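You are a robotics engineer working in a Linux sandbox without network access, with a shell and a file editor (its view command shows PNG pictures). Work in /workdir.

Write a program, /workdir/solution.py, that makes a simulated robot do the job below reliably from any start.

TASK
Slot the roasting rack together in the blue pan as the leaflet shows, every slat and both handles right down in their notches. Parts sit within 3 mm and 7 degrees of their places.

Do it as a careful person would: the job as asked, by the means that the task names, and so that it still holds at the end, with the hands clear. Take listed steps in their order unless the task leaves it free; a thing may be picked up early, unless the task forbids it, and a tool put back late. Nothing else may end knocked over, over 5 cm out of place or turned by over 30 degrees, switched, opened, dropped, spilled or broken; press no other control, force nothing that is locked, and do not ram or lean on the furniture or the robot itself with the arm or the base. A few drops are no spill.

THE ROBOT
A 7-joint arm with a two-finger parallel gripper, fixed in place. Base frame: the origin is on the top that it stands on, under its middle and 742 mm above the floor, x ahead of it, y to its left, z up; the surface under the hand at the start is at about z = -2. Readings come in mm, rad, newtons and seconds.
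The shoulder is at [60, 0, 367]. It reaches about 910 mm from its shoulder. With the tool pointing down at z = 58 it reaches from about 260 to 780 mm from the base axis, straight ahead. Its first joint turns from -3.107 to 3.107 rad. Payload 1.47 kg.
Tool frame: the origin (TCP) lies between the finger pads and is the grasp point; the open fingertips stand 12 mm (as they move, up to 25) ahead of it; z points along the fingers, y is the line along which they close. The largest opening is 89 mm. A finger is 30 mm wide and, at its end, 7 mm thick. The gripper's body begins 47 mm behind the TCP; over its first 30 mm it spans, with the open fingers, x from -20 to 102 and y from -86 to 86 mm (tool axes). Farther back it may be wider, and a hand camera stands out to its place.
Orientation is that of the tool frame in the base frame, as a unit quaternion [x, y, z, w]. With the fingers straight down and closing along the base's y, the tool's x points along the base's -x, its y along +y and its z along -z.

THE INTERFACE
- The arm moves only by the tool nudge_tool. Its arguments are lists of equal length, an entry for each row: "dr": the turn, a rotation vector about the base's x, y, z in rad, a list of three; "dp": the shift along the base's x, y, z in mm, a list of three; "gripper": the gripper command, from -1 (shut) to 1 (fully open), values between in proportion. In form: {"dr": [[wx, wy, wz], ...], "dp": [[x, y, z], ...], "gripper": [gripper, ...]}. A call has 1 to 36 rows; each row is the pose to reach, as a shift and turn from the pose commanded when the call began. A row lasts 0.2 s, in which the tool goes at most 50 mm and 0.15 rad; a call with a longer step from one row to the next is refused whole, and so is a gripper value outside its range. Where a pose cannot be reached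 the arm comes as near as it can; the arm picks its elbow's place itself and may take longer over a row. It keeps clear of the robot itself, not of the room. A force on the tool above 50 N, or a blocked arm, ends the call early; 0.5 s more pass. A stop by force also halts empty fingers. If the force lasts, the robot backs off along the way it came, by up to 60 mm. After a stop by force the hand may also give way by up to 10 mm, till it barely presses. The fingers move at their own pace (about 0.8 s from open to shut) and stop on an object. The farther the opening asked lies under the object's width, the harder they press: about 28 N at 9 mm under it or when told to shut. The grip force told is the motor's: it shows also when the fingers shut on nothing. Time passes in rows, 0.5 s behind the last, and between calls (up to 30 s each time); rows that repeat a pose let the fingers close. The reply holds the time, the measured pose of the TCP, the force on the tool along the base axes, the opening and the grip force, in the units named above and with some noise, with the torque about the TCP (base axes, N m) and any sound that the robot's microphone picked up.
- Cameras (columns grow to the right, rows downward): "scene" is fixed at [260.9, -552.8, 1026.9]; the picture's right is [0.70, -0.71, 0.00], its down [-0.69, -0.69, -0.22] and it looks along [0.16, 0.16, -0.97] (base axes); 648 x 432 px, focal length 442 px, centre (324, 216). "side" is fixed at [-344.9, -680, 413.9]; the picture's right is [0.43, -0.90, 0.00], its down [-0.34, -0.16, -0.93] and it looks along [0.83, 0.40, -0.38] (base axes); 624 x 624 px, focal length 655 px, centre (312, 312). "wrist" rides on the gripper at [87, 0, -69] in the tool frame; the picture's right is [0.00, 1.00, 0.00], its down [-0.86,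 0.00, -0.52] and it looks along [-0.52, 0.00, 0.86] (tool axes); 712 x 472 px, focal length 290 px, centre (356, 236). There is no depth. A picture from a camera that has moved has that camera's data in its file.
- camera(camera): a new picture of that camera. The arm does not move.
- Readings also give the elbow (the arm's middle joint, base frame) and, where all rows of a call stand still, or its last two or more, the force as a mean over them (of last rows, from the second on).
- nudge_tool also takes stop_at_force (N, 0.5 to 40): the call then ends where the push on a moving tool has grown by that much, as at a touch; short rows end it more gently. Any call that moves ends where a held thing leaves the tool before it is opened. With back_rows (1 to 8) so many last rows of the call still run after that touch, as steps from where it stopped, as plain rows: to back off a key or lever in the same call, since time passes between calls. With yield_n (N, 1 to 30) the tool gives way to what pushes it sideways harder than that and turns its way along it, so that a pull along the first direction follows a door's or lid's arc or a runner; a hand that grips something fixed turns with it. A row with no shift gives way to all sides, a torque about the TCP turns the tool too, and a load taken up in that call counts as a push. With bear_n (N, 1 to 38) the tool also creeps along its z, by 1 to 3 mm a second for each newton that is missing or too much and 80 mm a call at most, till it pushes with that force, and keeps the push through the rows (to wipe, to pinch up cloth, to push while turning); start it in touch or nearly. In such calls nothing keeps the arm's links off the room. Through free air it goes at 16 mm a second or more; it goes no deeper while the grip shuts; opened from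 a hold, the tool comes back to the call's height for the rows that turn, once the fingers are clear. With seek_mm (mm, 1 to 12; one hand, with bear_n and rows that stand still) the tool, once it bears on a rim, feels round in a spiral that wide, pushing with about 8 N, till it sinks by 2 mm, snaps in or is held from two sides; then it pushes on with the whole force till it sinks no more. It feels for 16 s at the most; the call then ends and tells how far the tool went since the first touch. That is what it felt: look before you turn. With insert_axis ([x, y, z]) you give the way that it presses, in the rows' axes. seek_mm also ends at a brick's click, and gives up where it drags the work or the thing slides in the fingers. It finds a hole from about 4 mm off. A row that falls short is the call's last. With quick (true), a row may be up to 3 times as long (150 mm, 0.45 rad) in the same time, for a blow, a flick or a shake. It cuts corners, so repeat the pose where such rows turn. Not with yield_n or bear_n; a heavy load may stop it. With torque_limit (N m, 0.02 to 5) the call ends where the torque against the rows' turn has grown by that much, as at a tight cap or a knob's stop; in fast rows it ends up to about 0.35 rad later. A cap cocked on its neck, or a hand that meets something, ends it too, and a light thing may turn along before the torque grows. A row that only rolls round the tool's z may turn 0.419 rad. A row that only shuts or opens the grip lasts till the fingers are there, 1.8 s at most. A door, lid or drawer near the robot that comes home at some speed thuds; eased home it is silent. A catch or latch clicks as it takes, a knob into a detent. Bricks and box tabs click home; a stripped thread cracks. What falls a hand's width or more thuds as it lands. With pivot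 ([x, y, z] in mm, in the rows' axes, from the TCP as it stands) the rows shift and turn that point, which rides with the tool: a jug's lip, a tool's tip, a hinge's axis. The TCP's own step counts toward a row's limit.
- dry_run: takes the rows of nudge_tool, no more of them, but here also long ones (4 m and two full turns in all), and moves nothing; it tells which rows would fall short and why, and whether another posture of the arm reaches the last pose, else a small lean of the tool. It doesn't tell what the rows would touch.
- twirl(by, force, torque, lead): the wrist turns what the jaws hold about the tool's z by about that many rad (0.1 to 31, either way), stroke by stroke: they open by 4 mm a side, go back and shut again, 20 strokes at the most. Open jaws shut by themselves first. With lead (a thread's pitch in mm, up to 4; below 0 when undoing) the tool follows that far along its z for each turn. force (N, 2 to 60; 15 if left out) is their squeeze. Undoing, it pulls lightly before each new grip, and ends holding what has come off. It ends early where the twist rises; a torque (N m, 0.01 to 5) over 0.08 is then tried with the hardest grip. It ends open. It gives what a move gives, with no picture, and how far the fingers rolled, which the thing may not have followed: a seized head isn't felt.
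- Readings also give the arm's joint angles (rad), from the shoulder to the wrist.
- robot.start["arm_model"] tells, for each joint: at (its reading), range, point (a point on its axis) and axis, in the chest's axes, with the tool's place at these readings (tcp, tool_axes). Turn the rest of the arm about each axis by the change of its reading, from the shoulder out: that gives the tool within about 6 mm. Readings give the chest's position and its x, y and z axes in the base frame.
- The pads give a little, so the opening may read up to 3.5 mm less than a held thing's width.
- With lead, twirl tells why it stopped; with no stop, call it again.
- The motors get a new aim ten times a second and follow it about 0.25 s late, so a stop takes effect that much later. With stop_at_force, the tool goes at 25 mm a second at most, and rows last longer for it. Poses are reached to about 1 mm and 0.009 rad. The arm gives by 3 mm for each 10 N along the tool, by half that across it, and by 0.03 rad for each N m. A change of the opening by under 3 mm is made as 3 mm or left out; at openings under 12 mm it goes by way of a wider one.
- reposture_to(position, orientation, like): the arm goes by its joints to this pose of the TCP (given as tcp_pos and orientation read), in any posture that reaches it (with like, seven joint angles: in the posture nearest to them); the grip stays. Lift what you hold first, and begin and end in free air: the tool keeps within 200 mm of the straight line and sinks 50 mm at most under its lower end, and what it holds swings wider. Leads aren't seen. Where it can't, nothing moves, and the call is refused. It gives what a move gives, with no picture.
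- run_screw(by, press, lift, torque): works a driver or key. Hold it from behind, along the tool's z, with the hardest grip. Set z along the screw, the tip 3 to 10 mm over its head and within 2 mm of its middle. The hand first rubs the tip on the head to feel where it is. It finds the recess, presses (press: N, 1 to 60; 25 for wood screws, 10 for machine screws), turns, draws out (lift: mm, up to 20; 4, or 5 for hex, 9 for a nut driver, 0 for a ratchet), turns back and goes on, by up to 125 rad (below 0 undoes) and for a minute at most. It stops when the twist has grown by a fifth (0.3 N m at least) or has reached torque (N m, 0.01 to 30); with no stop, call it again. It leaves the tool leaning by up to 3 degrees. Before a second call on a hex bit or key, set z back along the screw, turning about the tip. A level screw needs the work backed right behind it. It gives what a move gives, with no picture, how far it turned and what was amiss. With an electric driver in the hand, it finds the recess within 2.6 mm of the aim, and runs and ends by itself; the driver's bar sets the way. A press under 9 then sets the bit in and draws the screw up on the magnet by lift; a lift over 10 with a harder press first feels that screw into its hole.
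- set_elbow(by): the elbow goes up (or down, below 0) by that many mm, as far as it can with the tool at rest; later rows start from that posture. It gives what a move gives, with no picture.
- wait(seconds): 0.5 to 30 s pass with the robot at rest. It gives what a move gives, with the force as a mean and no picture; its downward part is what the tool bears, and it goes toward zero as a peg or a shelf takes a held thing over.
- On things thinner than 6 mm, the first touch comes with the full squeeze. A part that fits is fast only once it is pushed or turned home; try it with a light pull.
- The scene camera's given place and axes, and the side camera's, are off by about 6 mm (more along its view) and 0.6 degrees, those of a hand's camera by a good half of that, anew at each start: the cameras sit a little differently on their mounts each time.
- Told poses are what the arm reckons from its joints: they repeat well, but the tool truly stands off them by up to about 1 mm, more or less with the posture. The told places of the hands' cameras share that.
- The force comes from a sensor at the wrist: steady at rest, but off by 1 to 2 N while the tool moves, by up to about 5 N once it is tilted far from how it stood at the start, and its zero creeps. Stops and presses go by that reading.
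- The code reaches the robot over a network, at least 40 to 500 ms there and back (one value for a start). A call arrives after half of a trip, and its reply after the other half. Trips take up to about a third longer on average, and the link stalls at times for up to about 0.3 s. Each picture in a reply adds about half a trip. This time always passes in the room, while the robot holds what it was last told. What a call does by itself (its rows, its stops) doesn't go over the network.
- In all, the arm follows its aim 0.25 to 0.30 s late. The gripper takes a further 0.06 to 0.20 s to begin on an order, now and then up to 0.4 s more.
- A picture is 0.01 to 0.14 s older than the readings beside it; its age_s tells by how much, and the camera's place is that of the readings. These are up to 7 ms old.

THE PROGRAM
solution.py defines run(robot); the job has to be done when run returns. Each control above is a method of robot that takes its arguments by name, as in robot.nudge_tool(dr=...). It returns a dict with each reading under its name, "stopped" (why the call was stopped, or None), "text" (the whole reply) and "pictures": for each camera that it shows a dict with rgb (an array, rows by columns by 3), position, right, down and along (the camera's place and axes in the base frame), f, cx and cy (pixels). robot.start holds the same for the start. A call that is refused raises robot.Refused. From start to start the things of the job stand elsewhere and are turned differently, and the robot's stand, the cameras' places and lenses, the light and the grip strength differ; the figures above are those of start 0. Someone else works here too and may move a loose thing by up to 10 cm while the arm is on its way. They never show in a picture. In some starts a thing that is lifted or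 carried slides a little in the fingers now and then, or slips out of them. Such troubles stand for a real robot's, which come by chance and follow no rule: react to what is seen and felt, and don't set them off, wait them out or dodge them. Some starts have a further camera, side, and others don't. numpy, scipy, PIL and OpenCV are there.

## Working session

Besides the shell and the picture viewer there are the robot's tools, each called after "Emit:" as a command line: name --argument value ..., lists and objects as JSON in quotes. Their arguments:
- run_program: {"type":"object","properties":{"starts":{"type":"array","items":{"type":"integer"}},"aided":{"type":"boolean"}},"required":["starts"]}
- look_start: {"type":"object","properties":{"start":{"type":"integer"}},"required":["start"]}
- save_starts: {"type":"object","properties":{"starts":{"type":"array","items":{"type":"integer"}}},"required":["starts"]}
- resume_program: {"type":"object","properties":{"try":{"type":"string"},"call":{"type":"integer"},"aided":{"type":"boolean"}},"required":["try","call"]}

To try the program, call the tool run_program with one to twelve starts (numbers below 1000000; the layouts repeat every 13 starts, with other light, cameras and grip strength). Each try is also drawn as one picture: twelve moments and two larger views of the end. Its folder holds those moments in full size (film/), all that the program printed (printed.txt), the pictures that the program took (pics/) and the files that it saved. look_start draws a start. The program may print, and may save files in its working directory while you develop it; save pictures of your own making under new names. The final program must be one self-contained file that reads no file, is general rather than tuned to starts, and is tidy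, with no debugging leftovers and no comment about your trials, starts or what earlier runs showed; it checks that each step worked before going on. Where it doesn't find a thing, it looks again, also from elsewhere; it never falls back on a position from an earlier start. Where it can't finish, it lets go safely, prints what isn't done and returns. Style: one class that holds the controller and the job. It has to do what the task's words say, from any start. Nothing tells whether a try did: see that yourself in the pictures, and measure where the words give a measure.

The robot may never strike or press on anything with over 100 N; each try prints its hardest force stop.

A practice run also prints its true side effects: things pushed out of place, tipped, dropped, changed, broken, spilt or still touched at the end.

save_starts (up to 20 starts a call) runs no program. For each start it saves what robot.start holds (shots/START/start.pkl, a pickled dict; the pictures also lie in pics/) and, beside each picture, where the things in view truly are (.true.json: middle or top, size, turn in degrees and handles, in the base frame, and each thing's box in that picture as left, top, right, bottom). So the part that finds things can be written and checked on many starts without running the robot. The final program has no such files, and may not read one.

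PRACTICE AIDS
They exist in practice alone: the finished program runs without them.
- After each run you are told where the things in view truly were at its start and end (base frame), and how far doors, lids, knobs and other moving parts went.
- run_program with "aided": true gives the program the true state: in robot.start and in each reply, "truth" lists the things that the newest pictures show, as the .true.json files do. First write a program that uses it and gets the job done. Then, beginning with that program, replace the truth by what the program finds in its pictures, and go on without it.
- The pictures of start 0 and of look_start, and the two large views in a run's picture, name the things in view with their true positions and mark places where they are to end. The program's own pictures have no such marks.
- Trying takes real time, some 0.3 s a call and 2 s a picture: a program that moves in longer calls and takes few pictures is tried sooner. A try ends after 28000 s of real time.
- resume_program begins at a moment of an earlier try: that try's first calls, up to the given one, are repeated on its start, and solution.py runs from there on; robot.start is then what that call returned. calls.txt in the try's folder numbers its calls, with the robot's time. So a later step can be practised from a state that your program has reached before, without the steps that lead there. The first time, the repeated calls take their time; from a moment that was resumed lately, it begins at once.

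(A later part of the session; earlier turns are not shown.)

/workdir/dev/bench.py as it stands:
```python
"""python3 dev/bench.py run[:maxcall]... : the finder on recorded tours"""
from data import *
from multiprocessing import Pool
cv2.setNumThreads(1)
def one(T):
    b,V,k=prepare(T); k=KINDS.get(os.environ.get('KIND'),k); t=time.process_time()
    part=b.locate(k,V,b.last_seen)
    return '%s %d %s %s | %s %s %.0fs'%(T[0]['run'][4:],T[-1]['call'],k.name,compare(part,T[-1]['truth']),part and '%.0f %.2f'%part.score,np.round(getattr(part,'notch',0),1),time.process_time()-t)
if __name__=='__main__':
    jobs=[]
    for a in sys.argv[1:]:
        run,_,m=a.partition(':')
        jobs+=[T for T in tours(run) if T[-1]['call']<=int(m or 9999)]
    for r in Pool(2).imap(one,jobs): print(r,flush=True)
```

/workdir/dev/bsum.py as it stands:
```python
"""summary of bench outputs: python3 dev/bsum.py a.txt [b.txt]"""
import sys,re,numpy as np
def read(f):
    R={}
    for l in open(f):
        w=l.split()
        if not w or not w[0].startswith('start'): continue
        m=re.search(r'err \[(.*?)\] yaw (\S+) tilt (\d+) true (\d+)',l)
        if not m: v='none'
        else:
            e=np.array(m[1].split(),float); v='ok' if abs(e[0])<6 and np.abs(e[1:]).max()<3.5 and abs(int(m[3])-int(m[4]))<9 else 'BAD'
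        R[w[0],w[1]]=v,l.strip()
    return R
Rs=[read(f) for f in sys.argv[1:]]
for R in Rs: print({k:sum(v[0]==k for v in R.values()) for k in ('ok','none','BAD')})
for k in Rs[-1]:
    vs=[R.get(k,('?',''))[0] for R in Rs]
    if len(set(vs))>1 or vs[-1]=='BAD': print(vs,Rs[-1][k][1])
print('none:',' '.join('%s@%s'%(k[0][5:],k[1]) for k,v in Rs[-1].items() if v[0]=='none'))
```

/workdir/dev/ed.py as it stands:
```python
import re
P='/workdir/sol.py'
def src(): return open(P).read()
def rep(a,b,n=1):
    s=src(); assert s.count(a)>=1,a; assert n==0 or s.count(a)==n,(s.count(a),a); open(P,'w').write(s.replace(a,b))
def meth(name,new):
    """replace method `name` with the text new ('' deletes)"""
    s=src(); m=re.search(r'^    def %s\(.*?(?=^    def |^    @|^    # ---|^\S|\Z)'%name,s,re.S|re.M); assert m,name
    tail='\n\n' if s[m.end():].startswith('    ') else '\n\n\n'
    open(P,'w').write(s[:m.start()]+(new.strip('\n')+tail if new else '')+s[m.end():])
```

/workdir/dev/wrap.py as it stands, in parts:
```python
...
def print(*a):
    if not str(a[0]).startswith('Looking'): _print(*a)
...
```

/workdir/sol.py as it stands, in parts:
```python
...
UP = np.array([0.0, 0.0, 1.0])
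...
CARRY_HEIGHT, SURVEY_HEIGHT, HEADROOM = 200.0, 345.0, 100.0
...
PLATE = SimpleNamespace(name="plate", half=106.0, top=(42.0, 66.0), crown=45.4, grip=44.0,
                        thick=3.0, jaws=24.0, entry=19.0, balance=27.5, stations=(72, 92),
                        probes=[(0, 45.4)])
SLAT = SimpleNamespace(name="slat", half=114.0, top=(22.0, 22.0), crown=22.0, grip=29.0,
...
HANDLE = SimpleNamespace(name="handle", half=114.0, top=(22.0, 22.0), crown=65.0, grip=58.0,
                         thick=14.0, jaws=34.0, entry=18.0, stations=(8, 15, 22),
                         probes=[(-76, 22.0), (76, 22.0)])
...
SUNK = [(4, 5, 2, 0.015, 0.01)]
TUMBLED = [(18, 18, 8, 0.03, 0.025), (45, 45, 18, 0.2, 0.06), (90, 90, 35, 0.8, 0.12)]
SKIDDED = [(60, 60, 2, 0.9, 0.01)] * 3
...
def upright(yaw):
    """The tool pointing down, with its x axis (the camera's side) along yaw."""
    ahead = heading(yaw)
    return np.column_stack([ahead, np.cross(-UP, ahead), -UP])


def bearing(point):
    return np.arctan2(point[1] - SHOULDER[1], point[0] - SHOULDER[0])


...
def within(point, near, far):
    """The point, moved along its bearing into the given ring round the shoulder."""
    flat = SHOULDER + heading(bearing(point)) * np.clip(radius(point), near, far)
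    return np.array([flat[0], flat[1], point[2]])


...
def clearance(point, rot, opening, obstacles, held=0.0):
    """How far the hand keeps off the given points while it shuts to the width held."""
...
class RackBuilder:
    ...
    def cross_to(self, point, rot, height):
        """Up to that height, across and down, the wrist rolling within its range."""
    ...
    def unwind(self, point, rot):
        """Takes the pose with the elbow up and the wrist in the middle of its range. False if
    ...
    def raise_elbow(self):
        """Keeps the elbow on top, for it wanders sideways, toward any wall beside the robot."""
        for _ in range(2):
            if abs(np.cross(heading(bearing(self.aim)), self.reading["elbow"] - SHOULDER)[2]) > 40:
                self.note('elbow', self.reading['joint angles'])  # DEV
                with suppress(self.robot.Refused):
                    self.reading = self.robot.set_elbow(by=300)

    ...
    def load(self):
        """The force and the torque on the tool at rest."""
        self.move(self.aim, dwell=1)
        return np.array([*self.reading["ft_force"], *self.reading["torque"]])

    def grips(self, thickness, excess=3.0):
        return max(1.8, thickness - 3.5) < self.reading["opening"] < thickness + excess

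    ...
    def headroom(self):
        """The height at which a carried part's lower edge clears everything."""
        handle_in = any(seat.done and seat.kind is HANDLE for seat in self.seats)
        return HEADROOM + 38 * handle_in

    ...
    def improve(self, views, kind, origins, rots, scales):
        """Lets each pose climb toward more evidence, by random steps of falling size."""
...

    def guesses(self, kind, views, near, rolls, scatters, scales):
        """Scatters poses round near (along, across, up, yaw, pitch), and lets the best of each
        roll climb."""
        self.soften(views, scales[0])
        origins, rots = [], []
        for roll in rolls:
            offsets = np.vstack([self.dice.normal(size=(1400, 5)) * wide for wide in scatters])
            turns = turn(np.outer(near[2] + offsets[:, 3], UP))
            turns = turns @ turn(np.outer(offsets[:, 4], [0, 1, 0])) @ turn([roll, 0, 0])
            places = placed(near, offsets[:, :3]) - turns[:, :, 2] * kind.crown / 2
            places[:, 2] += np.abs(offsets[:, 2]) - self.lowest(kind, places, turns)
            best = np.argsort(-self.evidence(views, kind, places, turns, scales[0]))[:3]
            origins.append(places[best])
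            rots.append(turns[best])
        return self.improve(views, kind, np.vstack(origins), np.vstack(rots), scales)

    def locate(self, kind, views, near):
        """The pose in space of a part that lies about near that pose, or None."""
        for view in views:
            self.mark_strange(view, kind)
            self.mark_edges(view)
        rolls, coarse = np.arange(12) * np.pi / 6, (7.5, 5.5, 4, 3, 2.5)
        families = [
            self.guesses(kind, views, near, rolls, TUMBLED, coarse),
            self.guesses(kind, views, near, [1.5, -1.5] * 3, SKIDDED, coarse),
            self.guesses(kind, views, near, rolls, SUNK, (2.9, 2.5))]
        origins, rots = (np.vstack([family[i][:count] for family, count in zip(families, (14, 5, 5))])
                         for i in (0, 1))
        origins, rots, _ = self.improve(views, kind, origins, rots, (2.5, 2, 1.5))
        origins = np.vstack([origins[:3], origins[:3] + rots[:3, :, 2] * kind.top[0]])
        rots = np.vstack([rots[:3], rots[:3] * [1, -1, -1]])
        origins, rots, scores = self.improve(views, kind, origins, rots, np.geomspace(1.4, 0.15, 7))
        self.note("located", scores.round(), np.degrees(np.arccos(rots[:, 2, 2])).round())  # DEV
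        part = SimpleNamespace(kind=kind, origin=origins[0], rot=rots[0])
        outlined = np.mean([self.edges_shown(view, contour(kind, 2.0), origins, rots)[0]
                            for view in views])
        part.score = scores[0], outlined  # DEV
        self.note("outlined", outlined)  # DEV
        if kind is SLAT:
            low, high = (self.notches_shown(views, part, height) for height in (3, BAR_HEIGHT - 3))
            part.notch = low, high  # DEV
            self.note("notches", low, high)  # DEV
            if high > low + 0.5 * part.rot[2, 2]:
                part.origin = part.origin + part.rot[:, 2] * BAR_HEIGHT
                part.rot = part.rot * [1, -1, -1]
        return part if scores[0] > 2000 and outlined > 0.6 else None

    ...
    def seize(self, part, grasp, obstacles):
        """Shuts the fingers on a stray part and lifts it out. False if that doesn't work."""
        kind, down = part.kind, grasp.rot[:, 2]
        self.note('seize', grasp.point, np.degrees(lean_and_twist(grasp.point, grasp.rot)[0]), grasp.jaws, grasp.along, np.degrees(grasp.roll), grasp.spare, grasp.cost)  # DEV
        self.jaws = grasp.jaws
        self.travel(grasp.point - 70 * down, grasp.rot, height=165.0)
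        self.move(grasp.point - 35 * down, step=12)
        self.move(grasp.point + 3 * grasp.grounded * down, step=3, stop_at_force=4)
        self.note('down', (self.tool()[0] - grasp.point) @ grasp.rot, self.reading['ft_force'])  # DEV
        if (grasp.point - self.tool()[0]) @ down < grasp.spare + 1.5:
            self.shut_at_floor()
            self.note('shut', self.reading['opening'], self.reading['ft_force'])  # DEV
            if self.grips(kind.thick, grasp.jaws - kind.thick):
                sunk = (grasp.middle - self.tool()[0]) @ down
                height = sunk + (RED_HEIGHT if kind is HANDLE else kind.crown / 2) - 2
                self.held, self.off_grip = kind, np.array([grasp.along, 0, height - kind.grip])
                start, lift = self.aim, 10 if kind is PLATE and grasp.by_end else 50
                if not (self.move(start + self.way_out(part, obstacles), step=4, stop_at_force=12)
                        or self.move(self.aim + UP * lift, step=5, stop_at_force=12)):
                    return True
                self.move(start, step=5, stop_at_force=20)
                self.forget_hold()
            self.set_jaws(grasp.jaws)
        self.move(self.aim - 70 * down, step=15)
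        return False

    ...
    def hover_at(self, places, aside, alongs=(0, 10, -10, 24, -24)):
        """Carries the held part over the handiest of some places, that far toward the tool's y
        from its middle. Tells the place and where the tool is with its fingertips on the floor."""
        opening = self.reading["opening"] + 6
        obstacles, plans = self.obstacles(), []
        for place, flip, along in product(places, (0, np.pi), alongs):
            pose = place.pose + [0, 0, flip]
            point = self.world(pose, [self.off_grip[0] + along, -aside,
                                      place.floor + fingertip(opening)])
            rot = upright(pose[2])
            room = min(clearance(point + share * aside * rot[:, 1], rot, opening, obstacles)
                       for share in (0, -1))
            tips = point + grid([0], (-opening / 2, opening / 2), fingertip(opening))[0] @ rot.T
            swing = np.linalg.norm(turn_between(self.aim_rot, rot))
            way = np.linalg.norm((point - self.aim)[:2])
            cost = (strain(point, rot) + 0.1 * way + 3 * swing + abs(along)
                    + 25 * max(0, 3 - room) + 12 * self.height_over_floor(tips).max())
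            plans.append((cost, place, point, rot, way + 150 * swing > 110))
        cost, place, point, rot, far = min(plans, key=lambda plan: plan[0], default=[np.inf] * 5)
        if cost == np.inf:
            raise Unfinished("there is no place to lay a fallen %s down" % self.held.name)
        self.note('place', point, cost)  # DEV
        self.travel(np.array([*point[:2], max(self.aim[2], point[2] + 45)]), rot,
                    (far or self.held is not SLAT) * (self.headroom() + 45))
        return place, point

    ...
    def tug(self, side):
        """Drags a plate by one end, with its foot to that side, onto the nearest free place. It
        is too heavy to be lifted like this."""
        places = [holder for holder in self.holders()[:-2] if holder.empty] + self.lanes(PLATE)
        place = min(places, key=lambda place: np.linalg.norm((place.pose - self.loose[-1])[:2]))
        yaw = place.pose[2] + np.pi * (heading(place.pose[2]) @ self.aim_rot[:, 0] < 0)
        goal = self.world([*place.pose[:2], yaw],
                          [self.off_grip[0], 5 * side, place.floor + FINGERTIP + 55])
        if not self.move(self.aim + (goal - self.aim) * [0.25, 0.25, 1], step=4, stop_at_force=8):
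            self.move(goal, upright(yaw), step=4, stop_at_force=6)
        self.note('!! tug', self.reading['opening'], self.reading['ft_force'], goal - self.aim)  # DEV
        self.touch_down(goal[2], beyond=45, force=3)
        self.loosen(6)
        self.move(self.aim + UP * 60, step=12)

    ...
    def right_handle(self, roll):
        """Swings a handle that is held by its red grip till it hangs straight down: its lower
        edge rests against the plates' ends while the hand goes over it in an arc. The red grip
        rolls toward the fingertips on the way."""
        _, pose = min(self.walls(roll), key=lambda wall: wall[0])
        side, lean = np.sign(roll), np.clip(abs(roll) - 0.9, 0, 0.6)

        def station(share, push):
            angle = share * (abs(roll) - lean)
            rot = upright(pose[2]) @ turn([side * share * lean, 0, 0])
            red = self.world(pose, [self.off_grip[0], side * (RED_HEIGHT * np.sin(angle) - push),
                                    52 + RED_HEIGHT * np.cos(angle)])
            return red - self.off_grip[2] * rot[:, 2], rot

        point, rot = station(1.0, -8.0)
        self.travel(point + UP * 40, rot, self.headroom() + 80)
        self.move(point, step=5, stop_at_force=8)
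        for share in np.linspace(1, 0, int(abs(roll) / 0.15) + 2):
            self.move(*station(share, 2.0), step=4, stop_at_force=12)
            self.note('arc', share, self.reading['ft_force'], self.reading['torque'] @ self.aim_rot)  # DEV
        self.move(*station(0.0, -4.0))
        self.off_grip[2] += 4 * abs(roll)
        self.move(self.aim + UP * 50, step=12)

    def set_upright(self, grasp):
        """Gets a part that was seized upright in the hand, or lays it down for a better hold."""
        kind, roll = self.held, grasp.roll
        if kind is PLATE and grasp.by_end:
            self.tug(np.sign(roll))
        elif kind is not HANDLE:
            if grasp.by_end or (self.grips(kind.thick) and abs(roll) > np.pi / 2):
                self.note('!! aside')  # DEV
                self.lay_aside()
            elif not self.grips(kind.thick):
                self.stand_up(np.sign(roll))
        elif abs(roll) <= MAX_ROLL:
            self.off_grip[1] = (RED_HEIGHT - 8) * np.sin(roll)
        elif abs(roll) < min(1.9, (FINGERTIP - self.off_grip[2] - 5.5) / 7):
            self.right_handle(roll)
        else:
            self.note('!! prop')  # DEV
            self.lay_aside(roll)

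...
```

```bash
cd /workdir && cat > dev/p.py <<'E'
from ed import *
rep('''            room = min(clearance(point + share * aside * rot[:, 1], rot, opening, obstacles)
                       for share in (0, -1))
''','''            room = min(clearance(point - rot @ back, rot, opening, obstacles)
                       for back in ([0, 0, 0], [0, aside, 0], [self.off_grip[0], aside, 0]))
''')
E
cd dev && python3 p.py; cd ..; dev/lg 044_start100 655 700 | cut -c1-220; wc -l dev/b_base.txt
```

```text
655 TRUE SHIFT [-22.8 -22.8 29.3 63] 14
656 TRUE SHIFT [-23 -23.5 27.2 67] 14
659 --- SEARCH handle
667 outlined 1.34
667 TRUE part err [0.25 -0.43 1.82] yaw -0.69 tilt 82 84 z 29.8
667 seize [239.6 259.9 31.4] [0.10 -0.15 0] 30 0 -82 17.3 26.1
670 down [0.50 -0.49 0.02] [0.40 0.10 1.20]
671 shut 13.7 [0 0 1.80]
674 TRUE SHIFT [0.17 -24.9 17.2 52] 13.7
674 elbow [2.80 -0.45 -2.31 2.64 0.36 -0.35 -2.37]
675 elbow [2.90 -0.41 -2.48 2.66 0.07 -0.34 -2.10]
678 arc 1 [0.70 -0.30 -1] [0.09 0.11 0.01]
679 arc 0.90 [2.40 1.60 -1.60] [-0.06 0.10 -0.05]
680 TRUE SHIFT [0.59 -24.4 22.7 49] 13.7
680 arc 0.80 [3.40 1.70 -0.60] [-0.09 0.07 -0.02]
681 TRUE SHIFT [0.47 -22.3 27.5 41] 13.7
681 arc 0.70 [1.80 2.60 -0.90] [0 0.09 -0.03]
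682 !! SHORT [451 203.1 95.1] row 2 (row 2: joint 1, 7 at its end (1 is at the shoulder); short by 5 mm and 0.052 rad)
682 arc 0.60 [2 1.70 -1.30] [-0.04 0.11 -0.01]
683 !! SHORT [450.6 202.7 95.6] row 1 (row 1: joint 1, 7 at its end (1 is at the shoulder); short by 3 mm and 0.035 rad)
683 arc 0.50 [2.70 1.90 -0.80] [-0.06 0.11 -0.01]
684 !! SHORT [449 202.8 95.3] row 1 (row 1: joint 1, 7 at its end (1 is at the shoulder); short by 3 mm and 0.035 rad)
684 TRUE SHIFT [0.09 -22.1 29.1 38] 13.7
684 arc 0.40 [3 1.30 -0.30] [-0.06 0.07 -0.02]
685 !! SHORT [447.9 202.3 94.6] row 1 (row 1: joint 1, 7 at its end (1 is at the shoulder); short by 3 mm and 0.035 rad)
685 arc 0.30 [3.10 1.60 -0.10] [-0.06 0.07 -0.02]
686 !! SHORT [445 202.8 93.9] row 2 (row 2: joint 1, 7 at its end (1 is at the shoulder); short by 6 mm and 0.07 rad)
686 TRUE SHIFT [-0.13 -21.2 31.3 35] 14
686 arc 0.20 [2.10 1.50 -1.40] [-0.01 0.08 -0.02]
687 !! SHORT [444.9 202.6 93.8] row 1 (row 1: joint 1, 7 at its end (1 is at the shoulder); short by 4 mm and 0.052 rad)
687 arc 0.10 [2.60 2.20 0] [-0.06 0.07 0]
688 !! SHORT [444.3 202.3 93.9] row 1 (row 1: joint 1, 7 at its end (1 is at the shoulder); short by 3 mm and 0.035 rad)
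688 arc 0 [3.10 1.50 -0.80] [-0.08 0.08 -0.03]
689 !! SHORT [443 202.2 93.1] row 1 (row 1: joint 1, 7 at its end (1 is at the shoulder); short by 9 mm and 0.122 rad)
689 TRUE SHIFT [1.07 -20.3 31.8 33] 14
690 TRUE SHIFT [1.08 -19.6 33.3 31] 14
691 TRUE SHIFT [0.54 -19 34.9 48] 14
691 elbow [2.50 -0.23 -2.20 2.42 -0.33 0.60 1.35]
692 elbow [2.50 -0.23 -2.20 2.42 -0.33 0.60 1.35]
698 first gap -6.19
121 dev/b_base.txt
```

```bash
cd /workdir && cat dev/elb.py; cat dev/wrap.py | head -70; ls runs/043_start83; head -c 1200 runs/043_start83/calls.txt; cat dev/b_err.txt | tail -5; pgrep -f bench.py
```

```text
import pickle,sys,numpy as np
np.set_printoptions(suppress=True,precision=2,linewidth=250)
for run in sys.argv[1:]:
    S=pickle.load(open(f'runs/{run}/shots.pkl','rb'))
    out=[]
    for s in S:
        r=s['last']; e=np.array(r['elbow'])-[60,0,367]; t=np.array(r['tcp_pos'])-[60,0,367]
        u=t[:2]/np.linalg.norm(t[:2]); out.append((s['call'],e[:2]@u,u[0]*e[1]-u[1]*e[0],e[2],*r['joint angles']))
    out=np.array(out)
    if len(sys.argv)==2: print(out[::2])
    else: print(run,out[::2,2].round().astype(int))


# ======================= development wrapper =======================
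import pickle, sys, time, traceback, base64, zlib, copy
np.set_printoptions(suppress=True, precision=2, linewidth=200)
RESUME = None
_print = print
def print(*a):
    if not str(a[0]).startswith('Looking'): _print(*a)
ENTRY = None


class Dev(RackBuilder):
    def __init__(self, robot):
        self.log, self.shots, self.states, self.calls = [], [], [], 0
        outer = self
        self.truths = []

        class Spy:
            start, Refused = robot.start, robot.Refused

            def __getattr__(self, name):
                def call(**k):
                    outer.calls += 1
                    r = getattr(robot, name)(**k)
                    outer.last_reply = r
                    outer.watch(r, name)
                    return r
                return call
        spy = Spy()
        if 'wrist' not in spy.start['pictures']:
            spy.start = {**spy.start, **spy.camera(camera='wrist')}
        super().__init__(spy)
        self.t0 = time.process_time()

    def note(self, *words):
        def f(w):
            if isinstance(w, (float, np.floating)):
                return '%.2f' % w
            if isinstance(w, (list, tuple)):
                return '[' + ' '.join(f(x) for x in w) + ']'
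            if isinstance(w, np.ndarray):
                return f(w.tolist())
            return str(w)
        self.log.append('%4d %6.1f ' % (self.calls, self.reading.get('clock', 0)) + ' '.join(f(w) for w in words))
        with open('log.txt', 'a') as o:
            o.write(self.log[-1] + '\n')

    def watch(self, r, name):
        if 'out of reach' in r.get('text', '') and name != 'set_elbow':
            self.note('!! SHORT', r['tcp_pos'], r['text'].split('out of reach')[1][36:130].split('\n')[0])
        if r.get('stopped') and 'as asked' not in r['stopped']:
            self.note('STOP', r['stopped'][:110])
        T = r.get('truth')
        if not T or 'tcp_pos' not in r:
            return
        self.truths.append((self.calls, r['tcp_pos'], r['orientation'], r['opening'], r['ft_force'], r['torque'], T))
        if not getattr(self, 'held', None):
            self.rel = None
        else:
            tcp = np.array(r['tcp_pos']); rot = Rotation.from_quat(r['orientation']).as_matrix()
            c = [t for t in T if t['name'].endswith(self.held.name)]
            if c:
                t = min(c, key=lambda t: np.linalg.norm((np.array(t['centre']) - tcp) @ rot * [.3, 1, 1]))
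                rel = np.array([*((np.array(t['centre']) - tcp) @ rot), t['tilt']])
                old = self.__dict__.get("rel")
                if old is None or np.abs(rel - old).max() > 1.6:
                    self.rel = rel
                    self.note('TRUE in hand' if old is None else 'TRUE SHIFT', rel, r['opening'])

calls.txt
film
film.png
log.txt
pics
printed.txt
room.pkl
shots.pkl
solution.py
states.pkl
truths.pkl
1 2.0 s nudge_tool
2 2.2 s camera
3 2.5 s camera
4 5.3 s nudge_tool
5 8.0 s reposture_to
6 8.2 s camera
7 11.6 s nudge_tool
8 11.8 s camera
9 17.8 s nudge_tool
10 18.1 s camera
11 20.1 s nudge_tool
12 23.2 s nudge_tool
13 25.9 s nudge_tool
14 27.3 s nudge_tool
15 28.8 s nudge_tool
16 29.0 s camera
17 35.1 s nudge_tool
18 36.2 s set_elbow
19 37.5 s set_elbow
20 37.6 s camera
21 41.3 s nudge_tool
22 41.5 s camera
23 47.4 s nudge_tool
24 47.6 s camera
25 49.8 s nudge_tool
26 50.7 s nudge_tool
27 52.8 s nudge_tool
28 54.3 s nudge_tool
29 55.2 s nudge_tool
30 59.4 s nudge_tool
31 60.3 s nudge_tool
32 61.8 s nudge_tool
33 63.1 s nudge_tool
34 65.1 s nudge_tool
35 65.2 s camera
36 68.3 s nudge_tool
37 68.5 s camera
38 70.6 s nudge_tool
39 71.5 s nudge_tool
40 73.4 s nudge_tool
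41 74.9 s nudge_tool
42 75.8 s nudge_tool
43 81.5 s nudge_tool
44 82.5 s nudge_tool
45 84.4 s nudge_tool
46 85.8 s nudge_tool
47 87.8 s nudge_tool
48 88.0 s camera
49 90.7 s nudge_tool
50 90.9 s camera
51 92.5 s nudge_tool
52 93.5 s nudge_tool
53 95.6 s nudge_tool
54 97.3 s nudge_tool
55 98.2 s nudge_tool
56 104.8 s nudge_tool
57 105.7 s nudge_tool
58 107.2 s nudge_tool
59 108.5 s nudge_tool
60 110.0 s nudge_tool
6111745
11749
11750
```

```bash
cd /workdir && cat > dev/q.py <<'E'
import pickle,glob,numpy as np,re
for run in sorted(glob.glob('runs/04[34]_*')):
    S=pickle.load(open(run+'/shots.pkl','rb'))
    Q=np.array([s['last']['joint angles'] for s in S])
    L=open(run+'/log.txt').read()
    print(run[5:],'max|q1| %.2f'%np.abs(Q[:,0]).max(),'n>2.6',(np.abs(Q[:,0])>2.6).sum(),'n q3',(np.abs(Q[:,2])>1.57).sum(),'/',len(Q),'unwinds',L.count('unwind'),'short',sorted(set(re.findall(r'SHORT.*?row \d+: (.{12})',L))))
E
python3 dev/q.py; wc -l dev/b_base.txt; tail -2 dev/b_base.txt
```

```text
043_start83 max|q1| 1.43 n>2.6 0 n q3 0 / 51 unwinds 1 short []
043_start84 max|q1| 1.92 n>2.6 0 n q3 2 / 45 unwinds 2 short []
043_start85 max|q1| 2.80 n>2.6 1 n q3 1 / 53 unwinds 2 short []
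043_start86 max|q1| 1.71 n>2.6 0 n q3 0 / 49 unwinds 1 short []
043_start87 max|q1| 1.50 n>2.6 0 n q3 0 / 48 unwinds 1 short []
043_start88 max|q1| 0.87 n>2.6 0 n q3 0 / 46 unwinds 1 short []
043_start89 max|q1| 1.85 n>2.6 0 n q3 0 / 61 unwinds 1 short []
043_start90 max|q1| 0.97 n>2.6 0 n q3 0 / 50 unwinds 1 short []
043_start91 max|q1| 1.44 n>2.6 0 n q3 0 / 44 unwinds 1 short []
043_start92 max|q1| 2.02 n>2.6 0 n q3 1 / 44 unwinds 1 short []
043_start93 max|q1| 1.41 n>2.6 0 n q3 0 / 51 unwinds 1 short []
043_start94 max|q1| 1.97 n>2.6 0 n q3 2 / 46 unwinds 2 short []
044_start100 max|q1| 2.81 n>2.6 3 n q3 4 / 125 unwinds 5 short ['joint 1, 7 a', 'joint 6, 7 a', 'joint 7 at i', 'the arm woul']
044_start101 max|q1| 1.00 n>2.6 0 n q3 0 / 92 unwinds 1 short []
044_start102 max|q1| 1.76 n>2.6 0 n q3 0 / 60 unwinds 1 short []
044_start104 max|q1| 1.62 n>2.6 0 n q3 0 / 38 unwinds 1 short []
044_start105 max|q1| 1.34 n>2.6 0 n q3 0 / 63 unwinds 1 short []
044_start106 max|q1| 1.41 n>2.6 0 n q3 0 / 94 unwinds 1 short []
044_start95 max|q1| 1.47 n>2.6 0 n q3 0 / 100 unwinds 2 short ['the arm is s']
044_start96 max|q1| 1.75 n>2.6 0 n q3 0 / 67 unwinds 1 short []
044_start97 max|q1| 1.23 n>2.6 0 n q3 0 / 104 unwinds 1 short []
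044_start98 max|q1| 1.06 n>2.6 0 n q3 0 / 45 unwinds 1 short []
044_start99 max|q1| 1.22 n>2.6 0 n q3 0 / 116 unwinds 14 short ['joint 6, 7 a']
123 dev/b_base.txt
start97 82 plate err [0.4 0.6 0.2] yaw 0.1 tilt 0 true 0 | 7373 0.96 0 29s
start97 127 plate err [0.7 0.7 0. ] yaw 0.3 tilt 113 true 112 | 16019 0.96 0 27s
```

```bash
cd /workdir && cat > dev/p.py <<'E'
from ed import *
meth('travel','''
    def travel(self, point, rot, height=CARRY_HEIGHT, afresh=False):
        """Goes to a pose in free air. An upper arm that has wound round is unwound on the way,
        if the hand is empty or a fresh posture is asked for."""
        if (afresh or not self.held) and self.wound():
            high = within([*self.aim[:2], self.table + SURVEY_HEIGHT], 420.0, 480.0)
            self.cross_to(high, upright(bearing(high)), height)
            self.unwind(high, upright(bearing(high)))
        self.cross_to(point, rot, height)
        self.raise_elbow()

    def wound(self):
        return abs(self.reading["joint angles"][2]) > np.pi / 2
''')
rep('''        self.travel(point + UP * 40, rot, self.headroom() + 80)
''','''        self.travel(point + UP * 40, rot, self.headroom() + 80)
        if self.wound():
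            self.travel(point + UP * 40, rot, SURVEY_HEIGHT - 100, afresh=True)
''')
E
cd dev && python3 p.py; cd ..; dev/lg 044_start95 84 440 | grep -v -E "outlined|elbow" | cut -c1-170 | head -90
```

```text
84 TRUE SHIFT [3.72 -33.9 103.9 0] 32
85 !! slipped plate
85 --- SEARCH plate
96 TRUE part err [-0.08 0.22 0.59] yaw -0.11 tilt 69.4 70 z 24.8
96 !! neighbour 2.11
96 seize [679.9 -337.4 50.3] [0 0 0] 12.5 0 0 17.9 2.11
99 down [0.16 -0.26 0.03] [0 -0.40 0]
100 shut 2.90 [-1.60 -0.80 0.30]
103 TRUE SHIFT [0.25 0.46 18.2 0] 2.90
111 first gap 8.20
113 !! wiggle 3 8.20 8
115 !! wiggle 5 8 7.50
122 pressed -0.30 0
123 TRUE seat [0.33 -0.67 -0.70] 1 pan [-0.53 0.11]
123 === PART 1 plate
123 --- SEARCH plate
134 TRUE part err [-0.03 0.39 0.67] yaw -0.17 tilt 69.6 70 z 24.9
134 seize [650.2 -347.8 30.3] [-0.02 4.58 0] 51.7 0 -74.2 1.99 22.1
137 down [0.01 -1.59 0.69] [-0.10 0.60 3.20]
140 shut 44.5 [-1 -0.30 3.90]
142 place [661.9 -337.7 27.9] 15.5
143 TRUE SHIFT [-0.43 9.43 13.3 73] 44.5
145 STOP stopped in row 30: the held thing left the tool; the commanded pose is now the measured one
145 TRUE SHIFT [1.22 -2.95 21.7 50] 15.1
145 !! slipped plate
145 --- SEARCH plate
146 !! short [674.5 -338.2 147.3] [676.7 -340.3 158.7] [-0.64 1.08 0.28 0.93 -0.26 1.16 -2.10]
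146 unwind [-0.64 1.08 0.28 0.93 -0.26 1.16 -2.10]
156 TRUE part err [0.22 -0.64 0.92] yaw -0.12 tilt 69.1 69 z 25.2
156 seize [659.8 -338.9 30.3] [0.06 -4.58 0] 51.7 0 73.7 2.02 22.6
159 down [-0.24 0.51 0.07] [-0.20 -0.20 0]
162 STOP stopped in row 2: the held thing left the tool; the commanded pose is now the measured one
162 shut 13.5 [0.10 0.80 11]
164 TRUE SHIFT [-0.11 2.19 35.2 5] 2.90
165 STOP stopped in row 5: the held thing left the tool; the commanded pose is now the measured one
165 TRUE SHIFT [-37.9 -66.3 97.1 147] 0
165 !! slipped plate
165 --- SEARCH plate
177 TRUE part err [0.56 1.17 0.78] yaw -0.54 tilt 146.8 147 z 39
177 seize [550.5 -450.7 58.1] [0.32 0 0] 43 72 146.8 17.9 126.3
180 down [0 -0.42 -0.10] [0 -0.70 0]
183 shut 2.90 [1.40 -1.40 6.40]
185 TRUE SHIFT [-70 -0.09 35.3 176] 2.90
186 TRUE SHIFT [-69.7 0.71 37.1 175] 3.10
187 !! tug 2.90 [0.30 -0.90 -1.90] [41.1 19.2 0]
188 TRUE SHIFT [-71.3 0.21 30.8 180] 2.90
191 --- SEARCH plate
202 TRUE part err [0.15 0.27 -0.14] yaw -0.35 tilt 141.5 141 z 37.1
202 seize [569.3 -434.2 55.4] [0.42 -4.59 0] 43.7 72 146.1 17.9 130.7
205 down [0.60 -0.53 -0.61] [0.30 -0.70 -0.30]
208 shut 2.90 [2.10 0 7.10]
210 TRUE SHIFT [-71.1 0.46 33 174] 2.90
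211 TRUE SHIFT [-70.9 0.80 36.8 173] 2.90
212 !! tug 2.90 [0.10 -0.90 -2.10] [67.7 20.4 0]
213 TRUE SHIFT [-71.8 0.28 29.6 177] 2.90
215 --- SEARCH plate
227 TRUE part err [0.38 0.89 0.34] yaw -0.83 tilt 148.2 148 z 40.6
227 seize [570.9 -425.1 60.6] [-0.02 0 0] 41.8 72 148.2 17.9 125.2
231 down [-0.20 -0.16 -0.26] [0.30 -0.80 -0.30]
234 shut 3.10 [1.20 -1.40 7.20]
236 TRUE SHIFT [-70.2 0.46 36.5 176] 2.90
237 TRUE SHIFT [-69.6 0.03 38.3 175] 2.90
238 !! tug 2.90 [0.80 -1.10 -2.10] [62.7 13.3 0]
239 TRUE SHIFT [-70.5 0.29 32.7 180] 2.90
242 --- SEARCH plate
281 TRUE part err [-0.49 0.90 1.10] yaw -0.62 tilt 179.6 180 z 45.4
281 seize [594.3 -417.3 71.5] [-0.15 0.01 0] 12.5 72 179.7 17.9 123.5
284 down [-0.13 0.19 -0.18] [0.50 -0.70 -0.70]
285 shut 2.90 [0.40 -0.80 -0.30]
287 TRUE SHIFT [-69.5 0.54 42.4 173] 2.90
288 TRUE SHIFT [-70.5 0.80 39.1 176] 3.10
289 !! tug 2.90 [-0.10 -1.10 -2.20] [15.9 3.25 0]
290 TRUE SHIFT [-71.7 -0.19 33.7 179] 2.90
293 --- SEARCH plate
303 TRUE part err [-0.22 0.75 0.92] yaw -0.51 tilt 179.3 180 z 45.2
303 seize [645.3 -406.7 71] [0.06 0 0] 12.5 72 179.3 17.9 123.6
306 down [-0.34 -0.35 -0.42] [0.60 -1 -0.50]
307 shut 2.90 [0.30 -1 -0.60]
309 TRUE SHIFT [-70.3 0.30 41.9 173] 2.90
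310 !! tug 2.90 [0 -0.40 -2.80] [57.5 5.86 -5.09]
311 TRUE SHIFT [-72.1 0.64 33.1 179] 3.10
314 --- SEARCH plate
324 TRUE part err [0.18 0.56 0.51] yaw -0.09 tilt 179.3 179 z 44.8
324 seize [648.2 -405.8 70.8] [-0.42 -4.57 0] 15 72 -176 17.9 126.8
327 down [-0.30 -0.41 0.28] [0.10 -0.50 -0.70]
328 shut 3.10 [-2.30 -1.20 -0.60]
330 TRUE SHIFT [-70.5 1.01 41.3 172] 3.10
331 TRUE SHIFT [-70.8 1.41 40.4 174] 3.10
332 !! tug 2.90 [0.80 -0.10 -1.90] [35 4.27 0]
335 --- SEARCH plate
```

```bash
cd /workdir && sed -n '/    def headroom/,/    def wiggle/p' sol.py; cat dev/one.py dev/two.py; cat dev/mk.py; wc -l dev/b_base.txt; pgrep -f bench.py
```

```text
    def headroom(self):
        """The height at which a carried part's lower edge clears everything."""
        handle_in = any(seat.done and seat.kind is HANDLE for seat in self.seats)
        return HEADROOM + 38 * handle_in

    def wiggle(self, reach):
def ENTRY(d):
    d.survey()
    d.fit_part([s for s in d.seats if not s.done][0])
    d.withdraw()
def ENTRY(d):
    d.survey()
    todo=[s for s in d.seats if not s.done]
    d.fit_part(todo[0])
    if d.loose: d.fit_part(todo[1])
    d.withdraw()
"""python3 dev/mk.py [run_dir call]... [extra.py]: builds solution.py = sol.py + wrapper"""
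import os,sys,pickle,base64,zlib
s=open('/workdir/sol.py').read()+open('/workdir/dev/wrap.py').read()
a=sys.argv[1:]
extra=[x for x in a if x.endswith('.py')]; a=[x for x in a if not x.endswith('.py')]
blobs=[]
for run,call in zip(a[::2],a[1::2]):
    run=run if run.startswith('runs/') else 'runs/'+run
    st=dict(pickle.load(open(run+'/states.pkl','rb')))
    st.update({x['call']:x['state'] for x in pickle.load(open(run+'/shots.pkl','rb')) if x['call'] not in st})
    d=pickle.loads(st[int(call)])
    if os.path.exists(run+'/room.pkl'): d['room_map']=pickle.load(open(run+'/room.pkl','rb')).clip(-60,40).round().astype('int8')
    blobs.append(base64.b64encode(zlib.compress(pickle.dumps(d))))
if blobs: s=s.replace('RESUME = None','RESUME = %r'%blobs)
for x in extra: s+='\n'+open(x).read()
open('/workdir/solution.py','w').write(s)
compile(s,'solution.py','exec')
125 dev/b_base.txt
11745
11749
11750
```

```bash
cd /workdir && cat > dev/p.py <<'E'
from ed import *
meth('headroom','''
    def headroom(self):
        """The height at which a carried part's lower edge clears everything. A plate that is
        held by one end droops."""
        handle_in = any(seat.done and seat.kind is HANDLE for seat in self.seats)
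        droops = self.held is PLATE and abs(self.off_grip[0]) > 30
        return HEADROOM + 38 * handle_in + 130 * droops
''')
rep('''        if kind is PLATE and grasp.by_end:
            self.tug''','''        if kind is PLATE and grasp.by_end and not self.grips(kind.thick):
            self.tug''')
rep('''        """Drags a plate by one end, with its foot to that side, onto the nearest free place. It
        is too heavy to be lifted like this."""''','''        """Drags a plate by the edges of one end, with its foot to that side, onto the nearest
        free place. It is too heavy to be lifted like this."""''')
rep('''                start, lift = self.aim, 10 if kind is PLATE and grasp.by_end else 50
''','''                start, lift = self.aim, 50
                if kind is PLATE and grasp.by_end:
                    lift = 100 if self.grips(kind.thick) else 10
''')
rep('stations=(72, 92)','stations=(20, 45, 58, 72, 92)')
rep('''                        thick=3.0, jaws=24.0, entry=19.0, balance=27.5, stations=(20, 45, 58, 72, 92),
                        probes=[(0, 45.4)])''','''                        thick=3.0, jaws=24.0, entry=19.0, balance=27.5,
                        stations=(58, 72, 92), probes=[(0, 45.4)])''')
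E
cd dev && python3 p.py; cd ..; grep -n "SEARCH" runs/034_start58/log.txt | head -3; python3 dev/mk.py 044_start95 165 034_start58 91 dev/one.py; sleep 500; wc -l dev/b_base.txt
```

```text
71:  91  159.3 --- SEARCH plate
90: 113  218.7 --- SEARCH plate
151 dev/b_base.txt
```

Emit:
resume_program --try "044_start95" --call 165 --aided true

```text
start 95: the program ran to its end; ended at 589 s after 85 calls; force stops 0; side effects: none; picture: runs/045_start95/film.png
truly, at the start (base frame, mm): blue roasting pan middle [431.0, -364.0, 11.0], turned 168.0 degrees; notched plate middle [760.0, -383.0, 38.0], turned 92.0 degrees; notched plate middle [810.0, -382.0, 38.0], turned 92.0 degrees; red lifting handle middle [660.0, -386.0, 38.0], turned 92.0 degrees; steel slat middle [20.0, -368.0, 16.0], turned 90.0 degrees; steel slat middle [51.0, -368.0, 16.0], turned 90.0 degrees; steel slat middle [82.0, -368.0, 16.0], turned 90.0 degrees; steel slat middle [113.0, -368.0, 16.0], turned 90.0 degrees; steel slat middle [144.0, -368.0, 16.0], turned 90.0 degrees; steel slat middle [175.0, -367.0, 16.0], turned 90.0 degrees; steel slat middle [206.0, -367.0, 16.0], turned 90.0 degrees; red lifting handle middle [710.0, -384.0, 38.0], turned 92.0 degrees; slat board middle [113.0, -368.0, 3.0], turned 0.0 degrees
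truly, at the end (base frame, mm): blue roasting pan middle [301.0, -393.0, 11.0], turned 168.0 degrees; notched plate middle [394.0, -412.0, 30.0], turned -102.0 degrees; notched plate middle [208.0, -373.0, 30.0], turned 78.0 degrees; red lifting handle middle [526.0, -339.0, 38.0], turned 91.0 degrees; steel slat middle [-129.0, -392.0, 16.0], turned 90.0 degrees; steel slat middle [-98.0, -392.0, 16.0], turned 90.0 degrees; steel slat middle [-67.0, -392.0, 16.0], turned 90.0 degrees; steel slat middle [-36.0, -395.0, 16.0], turned 90.0 degrees; steel slat middle [-5.0, -392.0, 16.0], turned 90.0 degrees; steel slat middle [26.0, -391.0, 16.0], turned 90.0 degrees; steel slat middle [57.0, -391.0, 16.0], turned 90.0 degrees; red lifting handle middle [578.0, -340.0, 38.0], turned 91.0 degrees; plate board middle [603.0, -339.0, 5.0], turned 1.0 degrees; rack leaflet middle [466.0, -95.0, 126.0], turned 0.0 degrees
calls 85 clock 588.6 cpu 53 | aside
```

Emit:
resume_program --try "034_start58" --call 91 --aided true

```text
start 58: the program ran to its end; ended at 367 s after 83 calls; force stops 0; side effects: none; picture: runs/046_start58/film.png
truly, at the start (base frame, mm): blue roasting pan middle [439.0, 320.0, 10.0], turned 91.0 degrees; notched plate middle [504.0, 676.0, 37.0], turned 173.0 degrees; notched plate middle [510.0, 725.0, 37.0], turned 173.0 degrees; red lifting handle middle [491.0, 576.0, 36.0], turned 173.0 degrees; steel slat middle [424.0, -64.0, 15.0], turned 176.0 degrees; steel slat middle [426.0, -33.0, 15.0], turned 176.0 degrees; steel slat middle [428.0, -2.0, 15.0], turned 176.0 degrees; steel slat middle [430.0, 29.0, 15.0], turned 176.0 degrees; steel slat middle [432.0, 60.0, 15.0], turned 176.0 degrees; steel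 slat middle [435.0, 91.0, 15.0], turned 176.0 degrees; steel slat middle [437.0, 122.0, 15.0], turned 176.0 degrees; red lifting handle middle [497.0, 626.0, 36.0], turned 173.0 degrees; rack leaflet middle [137.0, 403.0, 124.0], turned 94.0 degrees; slat board middle [430.0, 29.0, 2.0], turned 86.0 degrees
truly, at the end (base frame, mm): blue roasting pan middle [485.0, 208.0, 10.0], turned 92.0 degrees; notched plate middle [482.0, 303.0, 29.0], turned -178.0 degrees; notched plate middle [489.0, 113.0, 29.0], turned -178.0 degrees; red lifting handle middle [391.0, 430.0, 36.0], turned 172.0 degrees; steel slat middle [417.0, -168.0, 15.0], turned 176.0 degrees; steel slat middle [419.0, -137.0, 15.0], turned 176.0 degrees; steel slat middle [422.0, -106.0, 15.0], turned 176.0 degrees; steel slat middle [424.0, -75.0, 15.0], turned 176.0 degrees; steel slat middle [426.0, -45.0, 15.0], turned 176.0 degrees; steel slat middle [429.0, -14.0, 15.0], turned 176.0 degrees; steel slat middle [431.0, 17.0, 15.0], turned 176.0 degrees; red lifting handle middle [401.0, 479.0, 36.0], turned 172.0 degrees; slat board middle [424.0, -76.0, 2.0], turned 86.0 degrees; plate board middle [404.0, 504.0, 4.0], turned 82.0 degrees
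calls 83 clock 367.0 cpu 51 | aside
```

```bash
cd /workdir && dev/lg 045_start95 | grep -v -E "outlined|elbow" | cut -c1-150 | head -36; sleep 400; wc -l dev/b_base.txt; pgrep -f bench.py
```

```text
1 === PART 1 plate
1 --- SEARCH plate
13 TRUE part err [0.70 1.07 1] yaw -0.52 tilt 146.7 147 z 39.3
13 seize [547.5 -436.9 59.8] [0.52 -4.58 0] 37.6 58 151.3 17.9 122.2
16 down [-0.96 0.97 -0.04] [-0.10 -0.60 -0.50]
19 shut 2.90 [1.10 -0.90 7.10]
21 !! aside
21 place [322.9 -455.6 22.2] 24.7
22 TRUE SHIFT [-57 0.24 32.1 179] 2.90
29 --- SEARCH plate
38 TRUE part err [-0.34 0.88 -0.23] yaw -0.52 tilt 90.2 90 z 5.07
38 seize [287.8 -389.5 19.5] [-0.10 0.02 0] 53.4 0 90.2 2.01 26.4
41 down [0.27 -0.69 -0.30] [0.50 -0.60 -0.10]
44 shut 45.5 [0.20 -0.70 -0.20]
46 place [376.8 -409.3 19.7] 10.8
55 regrip 45.2 [0.30 0 2.30]
68 flipped 3.10 [-3.40 0 6.50]
77 first gap 1.40
83 pressed -0.10 0
84 TRUE seat [-0.30 -0.54 -0.70] 1 pan [-0.64 -0.85]
151 dev/b_base.txt
```

```bash
cd /workdir && python3 dev/bsum.py dev/b_base.txt | cut -c1-400; python3 dev/bench.py $(cat dev/benchset) > dev/b_new.txt 2>dev/b_err.txt; python3 dev/bsum.py dev/b_base.txt dev/b_new.txt | cut -c1-400
```

```text
{'ok': 122, 'none': 20, 'BAD': 9}
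['BAD'] start53 333 handle err [-0.   0.2  3.5] yaw -0.5 tilt 81 true 85 | 11213 1.22 0 15s
['BAD'] start54 260 slat err [-1.5  0.6  2.2] yaw -0.5 tilt 99 true 90 | 8230 1.14 [6.9 0.2] 10s
['BAD'] start62 312 slat err [ 0.3 -0.9  5.4] yaw 0.1 tilt 74 true 122 | 6067 1.05 [7.8 1.2] 10s
['BAD'] start100 308 slat err [-0.5 -0.8  2.1] yaw -0.4 tilt 79 true 90 | 7029 1.19 [8.  0.4] 10s
['BAD'] start101 344 slat err [-8.5 -0.7  6.9] yaw 0.3 tilt 41 true 0 | 3338 1.09 [2.5 1.1] 10s
['BAD'] start101 357 slat err [-26.5   3.1  19.5] yaw -0.1 tilt 179 true 0 | 3659 1.34 [0.5 1.2] 10s
['BAD'] start101 372 slat err [-21.6  -0.9   0.1] yaw -0.3 tilt 0 true 0 | 3862 1.32 [1.9 2.4] 10s
['BAD'] start105 316 slat err [-1.6  0.4  0.4] yaw -1.0 tilt 100 true 90 | 8057 1.06 [6.9 0.2] 10s
['BAD'] start96 171 slat err [-0.6 -0.2  1.3] yaw 0.4 tilt 99 true 90 | 8267 1.22 [7.3 0.1] 10s
none: 56@365 57@353 57@363 57@377 57@390 58@125 58@137 58@145 58@157 104@91 104@101 104@111 104@121 95@254 95@262 95@270 95@409 95@417 95@425 95@433
Still running in the background as job /tmp/bash_jobs.1000/36d5ee5e5840 (pid 12214).
```

```bash
cd /workdir && python3 dev/bsum.py dev/b_base.txt dev/b_new.txt | cut -c1-300; tail -3 dev/b_err.txt
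```

```text
{'ok': 122, 'none': 20, 'BAD': 9}
{'ok': 134, 'none': 11, 'BAD': 6}
['BAD', 'ok'] start53 333 handle err [-0.   0.2  3.4] yaw -0.5 tilt 81 true 85 | 11214 1.21 0 27s
['BAD', 'BAD'] start54 260 slat err [-1.5  0.7  2.1] yaw -0.5 tilt 100 true 90 | 8233 1.14 [6.9 0.2] 18s
['none', 'BAD'] start56 365 slat err [ -6.1 -13.5   5.8] yaw 11.8 tilt 5 true 103 | 2116 0.89 [1.  0.7] 18s
['none', 'ok'] start57 353 handle err [0.4 0.  1.5] yaw 0.2 tilt 82 true 85 | 4672 1.13 0 27s
['none', 'ok'] start58 125 plate err [-0.6  0.6 -0.3] yaw -0.3 tilt 179 true 180 | 6493 0.97 0 39s
['none', 'ok'] start58 157 plate err [-0.6  0.7 -0.7] yaw -0.4 tilt 179 true 180 | 6239 0.93 0 37s
['BAD', 'ok'] start62 312 slat err [ 0.2  0.2 -0.7] yaw 0.0 tilt 121 true 122 | 7827 1.39 [7.8 0.3] 18s
['BAD', 'BAD'] start100 308 slat err [-0.5 -0.7  2.2] yaw -0.4 tilt 79 true 90 | 7028 1.19 [8.  0.4] 18s
['BAD', 'ok'] start101 344 slat err [-1.  -0.8  0.1] yaw 0.2 tilt 0 true 0 | 5111 1.66 [3.7 1.7] 18s
['BAD', 'BAD'] start101 357 slat err [ 0.1 -1.9  4. ] yaw -0.0 tilt 1 true 0 | 3624 1.22 [2.6 2. ] 18s
['BAD', 'BAD'] start101 372 slat err [-0.8 -2.3  4.5] yaw -0.0 tilt 2 true 0 | 3501 1.16 [2.7 1.6] 18s
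['none', 'ok'] start104 91 plate err [ 0.3 -0.2  1.3] yaw 0.5 tilt 0 true 0 | 4661 0.83 0 39s
['none', 'ok'] start104 101 plate err [-0.3 -0.4  0.9] yaw 0.4 tilt 0 true 0 | 4175 0.84 0 38s
['BAD', 'BAD'] start105 316 slat err [-1.6  0.4  0.4] yaw -1.0 tilt 99 true 90 | 8056 1.06 [7.  0.2] 18s
['none', 'ok'] start95 254 plate err [-0.7  0.9  0.7] yaw -0.7 tilt 180 true 180 | 6986 1.06 0 39s
['none', 'ok'] start95 409 plate err [0.1 0.6 0.3] yaw -0.5 tilt 178 true 178 | 6868 1.07 0 39s
['none', 'ok'] start95 433 plate err [ 0.1  0.8 -0.1] yaw -0.5 tilt 177 true 178 | 6716 1.03 0 39s
['BAD', 'ok'] start96 171 slat err [-0.6 -0.2  1.4] yaw 0.4 tilt 98 true 90 | 8266 1.22 [7.3 0.1] 18s
none: 57@363 57@377 57@390 58@137 58@145 104@111 104@121 95@262 95@270 95@417 95@425
```

```bash
cd /workdir && grep err dev/b_new.txt | awk -F'|' '{print $2, $1}' | sort -n | head -8 | cut -c1-140; cat dev/drop.py
```

```text
 2116 0.89 [1.  0.7] 18s start56 365 slat err [ -6.1 -13.5   5.8] yaw 11.8 tilt 5 true 103 
 3096 1.10 [7.5 0.2] 18s start99 270 slat err [ 0.8  0.2 -0.2] yaw -0.3 tilt 122 true 116 
 3335 1.03 [2.4 0.5] 19s start106 408 slat err [0.2 0.4 0.3] yaw -0.0 tilt 1 true 0 
 3439 1.16 [7.9 0.2] 19s start99 283 slat err [0.6 0.1 0.7] yaw -0.1 tilt 121 true 116 
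 3501 1.16 [2.7 1.6] 18s start101 372 slat err [-0.8 -2.3  4.5] yaw -0.0 tilt 2 true 0 
 3624 1.22 [2.6 2. ] 18s start101 357 slat err [ 0.1 -1.9  4. ] yaw -0.0 tilt 1 true 0 
 3953 1.12 [1.  0.6] 18s start46 175 slat err [-0.6 -0.2  1.5] yaw 0.5 tilt 1 true 0 
 4042 1.13 [1.  0.7] 17s start52 185 slat err [-0.5 -0.4  1.9] yaw -0.0 tilt 1 true 0 
# practice only: lets parts fall on purpose, to exercise the recovery
CHANCE = dict(plate=0.4, slat=0.25, handle=0.4)
FAR = 0.45
_pick = Dev.pick
def _dropping_pick(self, kind):
    _pick(self, kind)
    rng = np.random.default_rng([int(abs(x) * 10) for x in self.robot.start['tcp_pos']] + [sum(s.done for s in self.seats), SEED])
    if rng.random() > CHANCE[kind.name]:
        return
    toward = (self.pan.pose - self.aim) * [1, 1, 0]
    far = rng.random() < FAR
    p = self.aim + self.aim_rot @ (rng.normal(size=3) * [4, 4, 0]) + (toward * rng.uniform(0.05, 1.1) if far else -UP * rng.uniform(0, 45))
    self.move(p, self.aim_rot @ turn(rng.normal(size=3) * [0.06, 0.02, 0.02]))
    self.note('!! DROP', kind.name, 'far' if far else '')
    self.set_jaws(kind.jaws + 8)
    self.forget_hold()
    self.move(self.aim + UP * 60)
    raise Astray('dropped')
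Dev.pick = _dropping_pick
SEED = 3
```

```bash
cd /workdir && cat > dev/p.py <<'E'
from ed import *
rep('scores[0] > 2000','scores[0] > 2400')
s=src(); a=s.index('        families = ['); b=s.index('        origins, rots, _ = self.improve(views, kind, origins, rots, (2.5, 2, 1.5))')
rep(s[a:b],'''        origins, rots = map(np.vstack, zip(
            self.guesses(kind, views, near, rolls, TUMBLED, coarse, 14),
            self.guesses(kind, views, near, [1.5, -1.5] * 3, SKIDDED, coarse, 5),
            self.guesses(kind, views, near, rolls, SUNK, (2.9, 2.5), 5)))
''')
rep('''    def guesses(self, kind, views, near, rolls, scatters, scales):
        """Scatters poses round near (along, across, up, yaw, pitch), and lets the best of each
        roll climb."""''','''    def guesses(self, kind, views, near, rolls, scatters, scales, count):
        """Scatters poses round near, lets the best of each roll climb, and keeps that many."""''')
rep('''        return self.improve(views, kind, np.vstack(origins), np.vstack(rots), scales)
''','''        origins, rots, _ = self.improve(views, kind, np.vstack(origins), np.vstack(rots), scales)
        return origins[:count], rots[:count]
''')
E
cd dev && python3 p.py; cd ..; sed -i 's/^SEED = 3/SEED = 4/' dev/drop.py; cp sol.py dev/sol_v10.py; python3 dev/mk.py dev/drop.py; python3 dev/bench.py 044_start104:95
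```

```text
start104 91 plate err [ 0.3 -0.2  1.3] yaw 0.5 tilt 0 true 0 | 4661 0.83 0 37s
```

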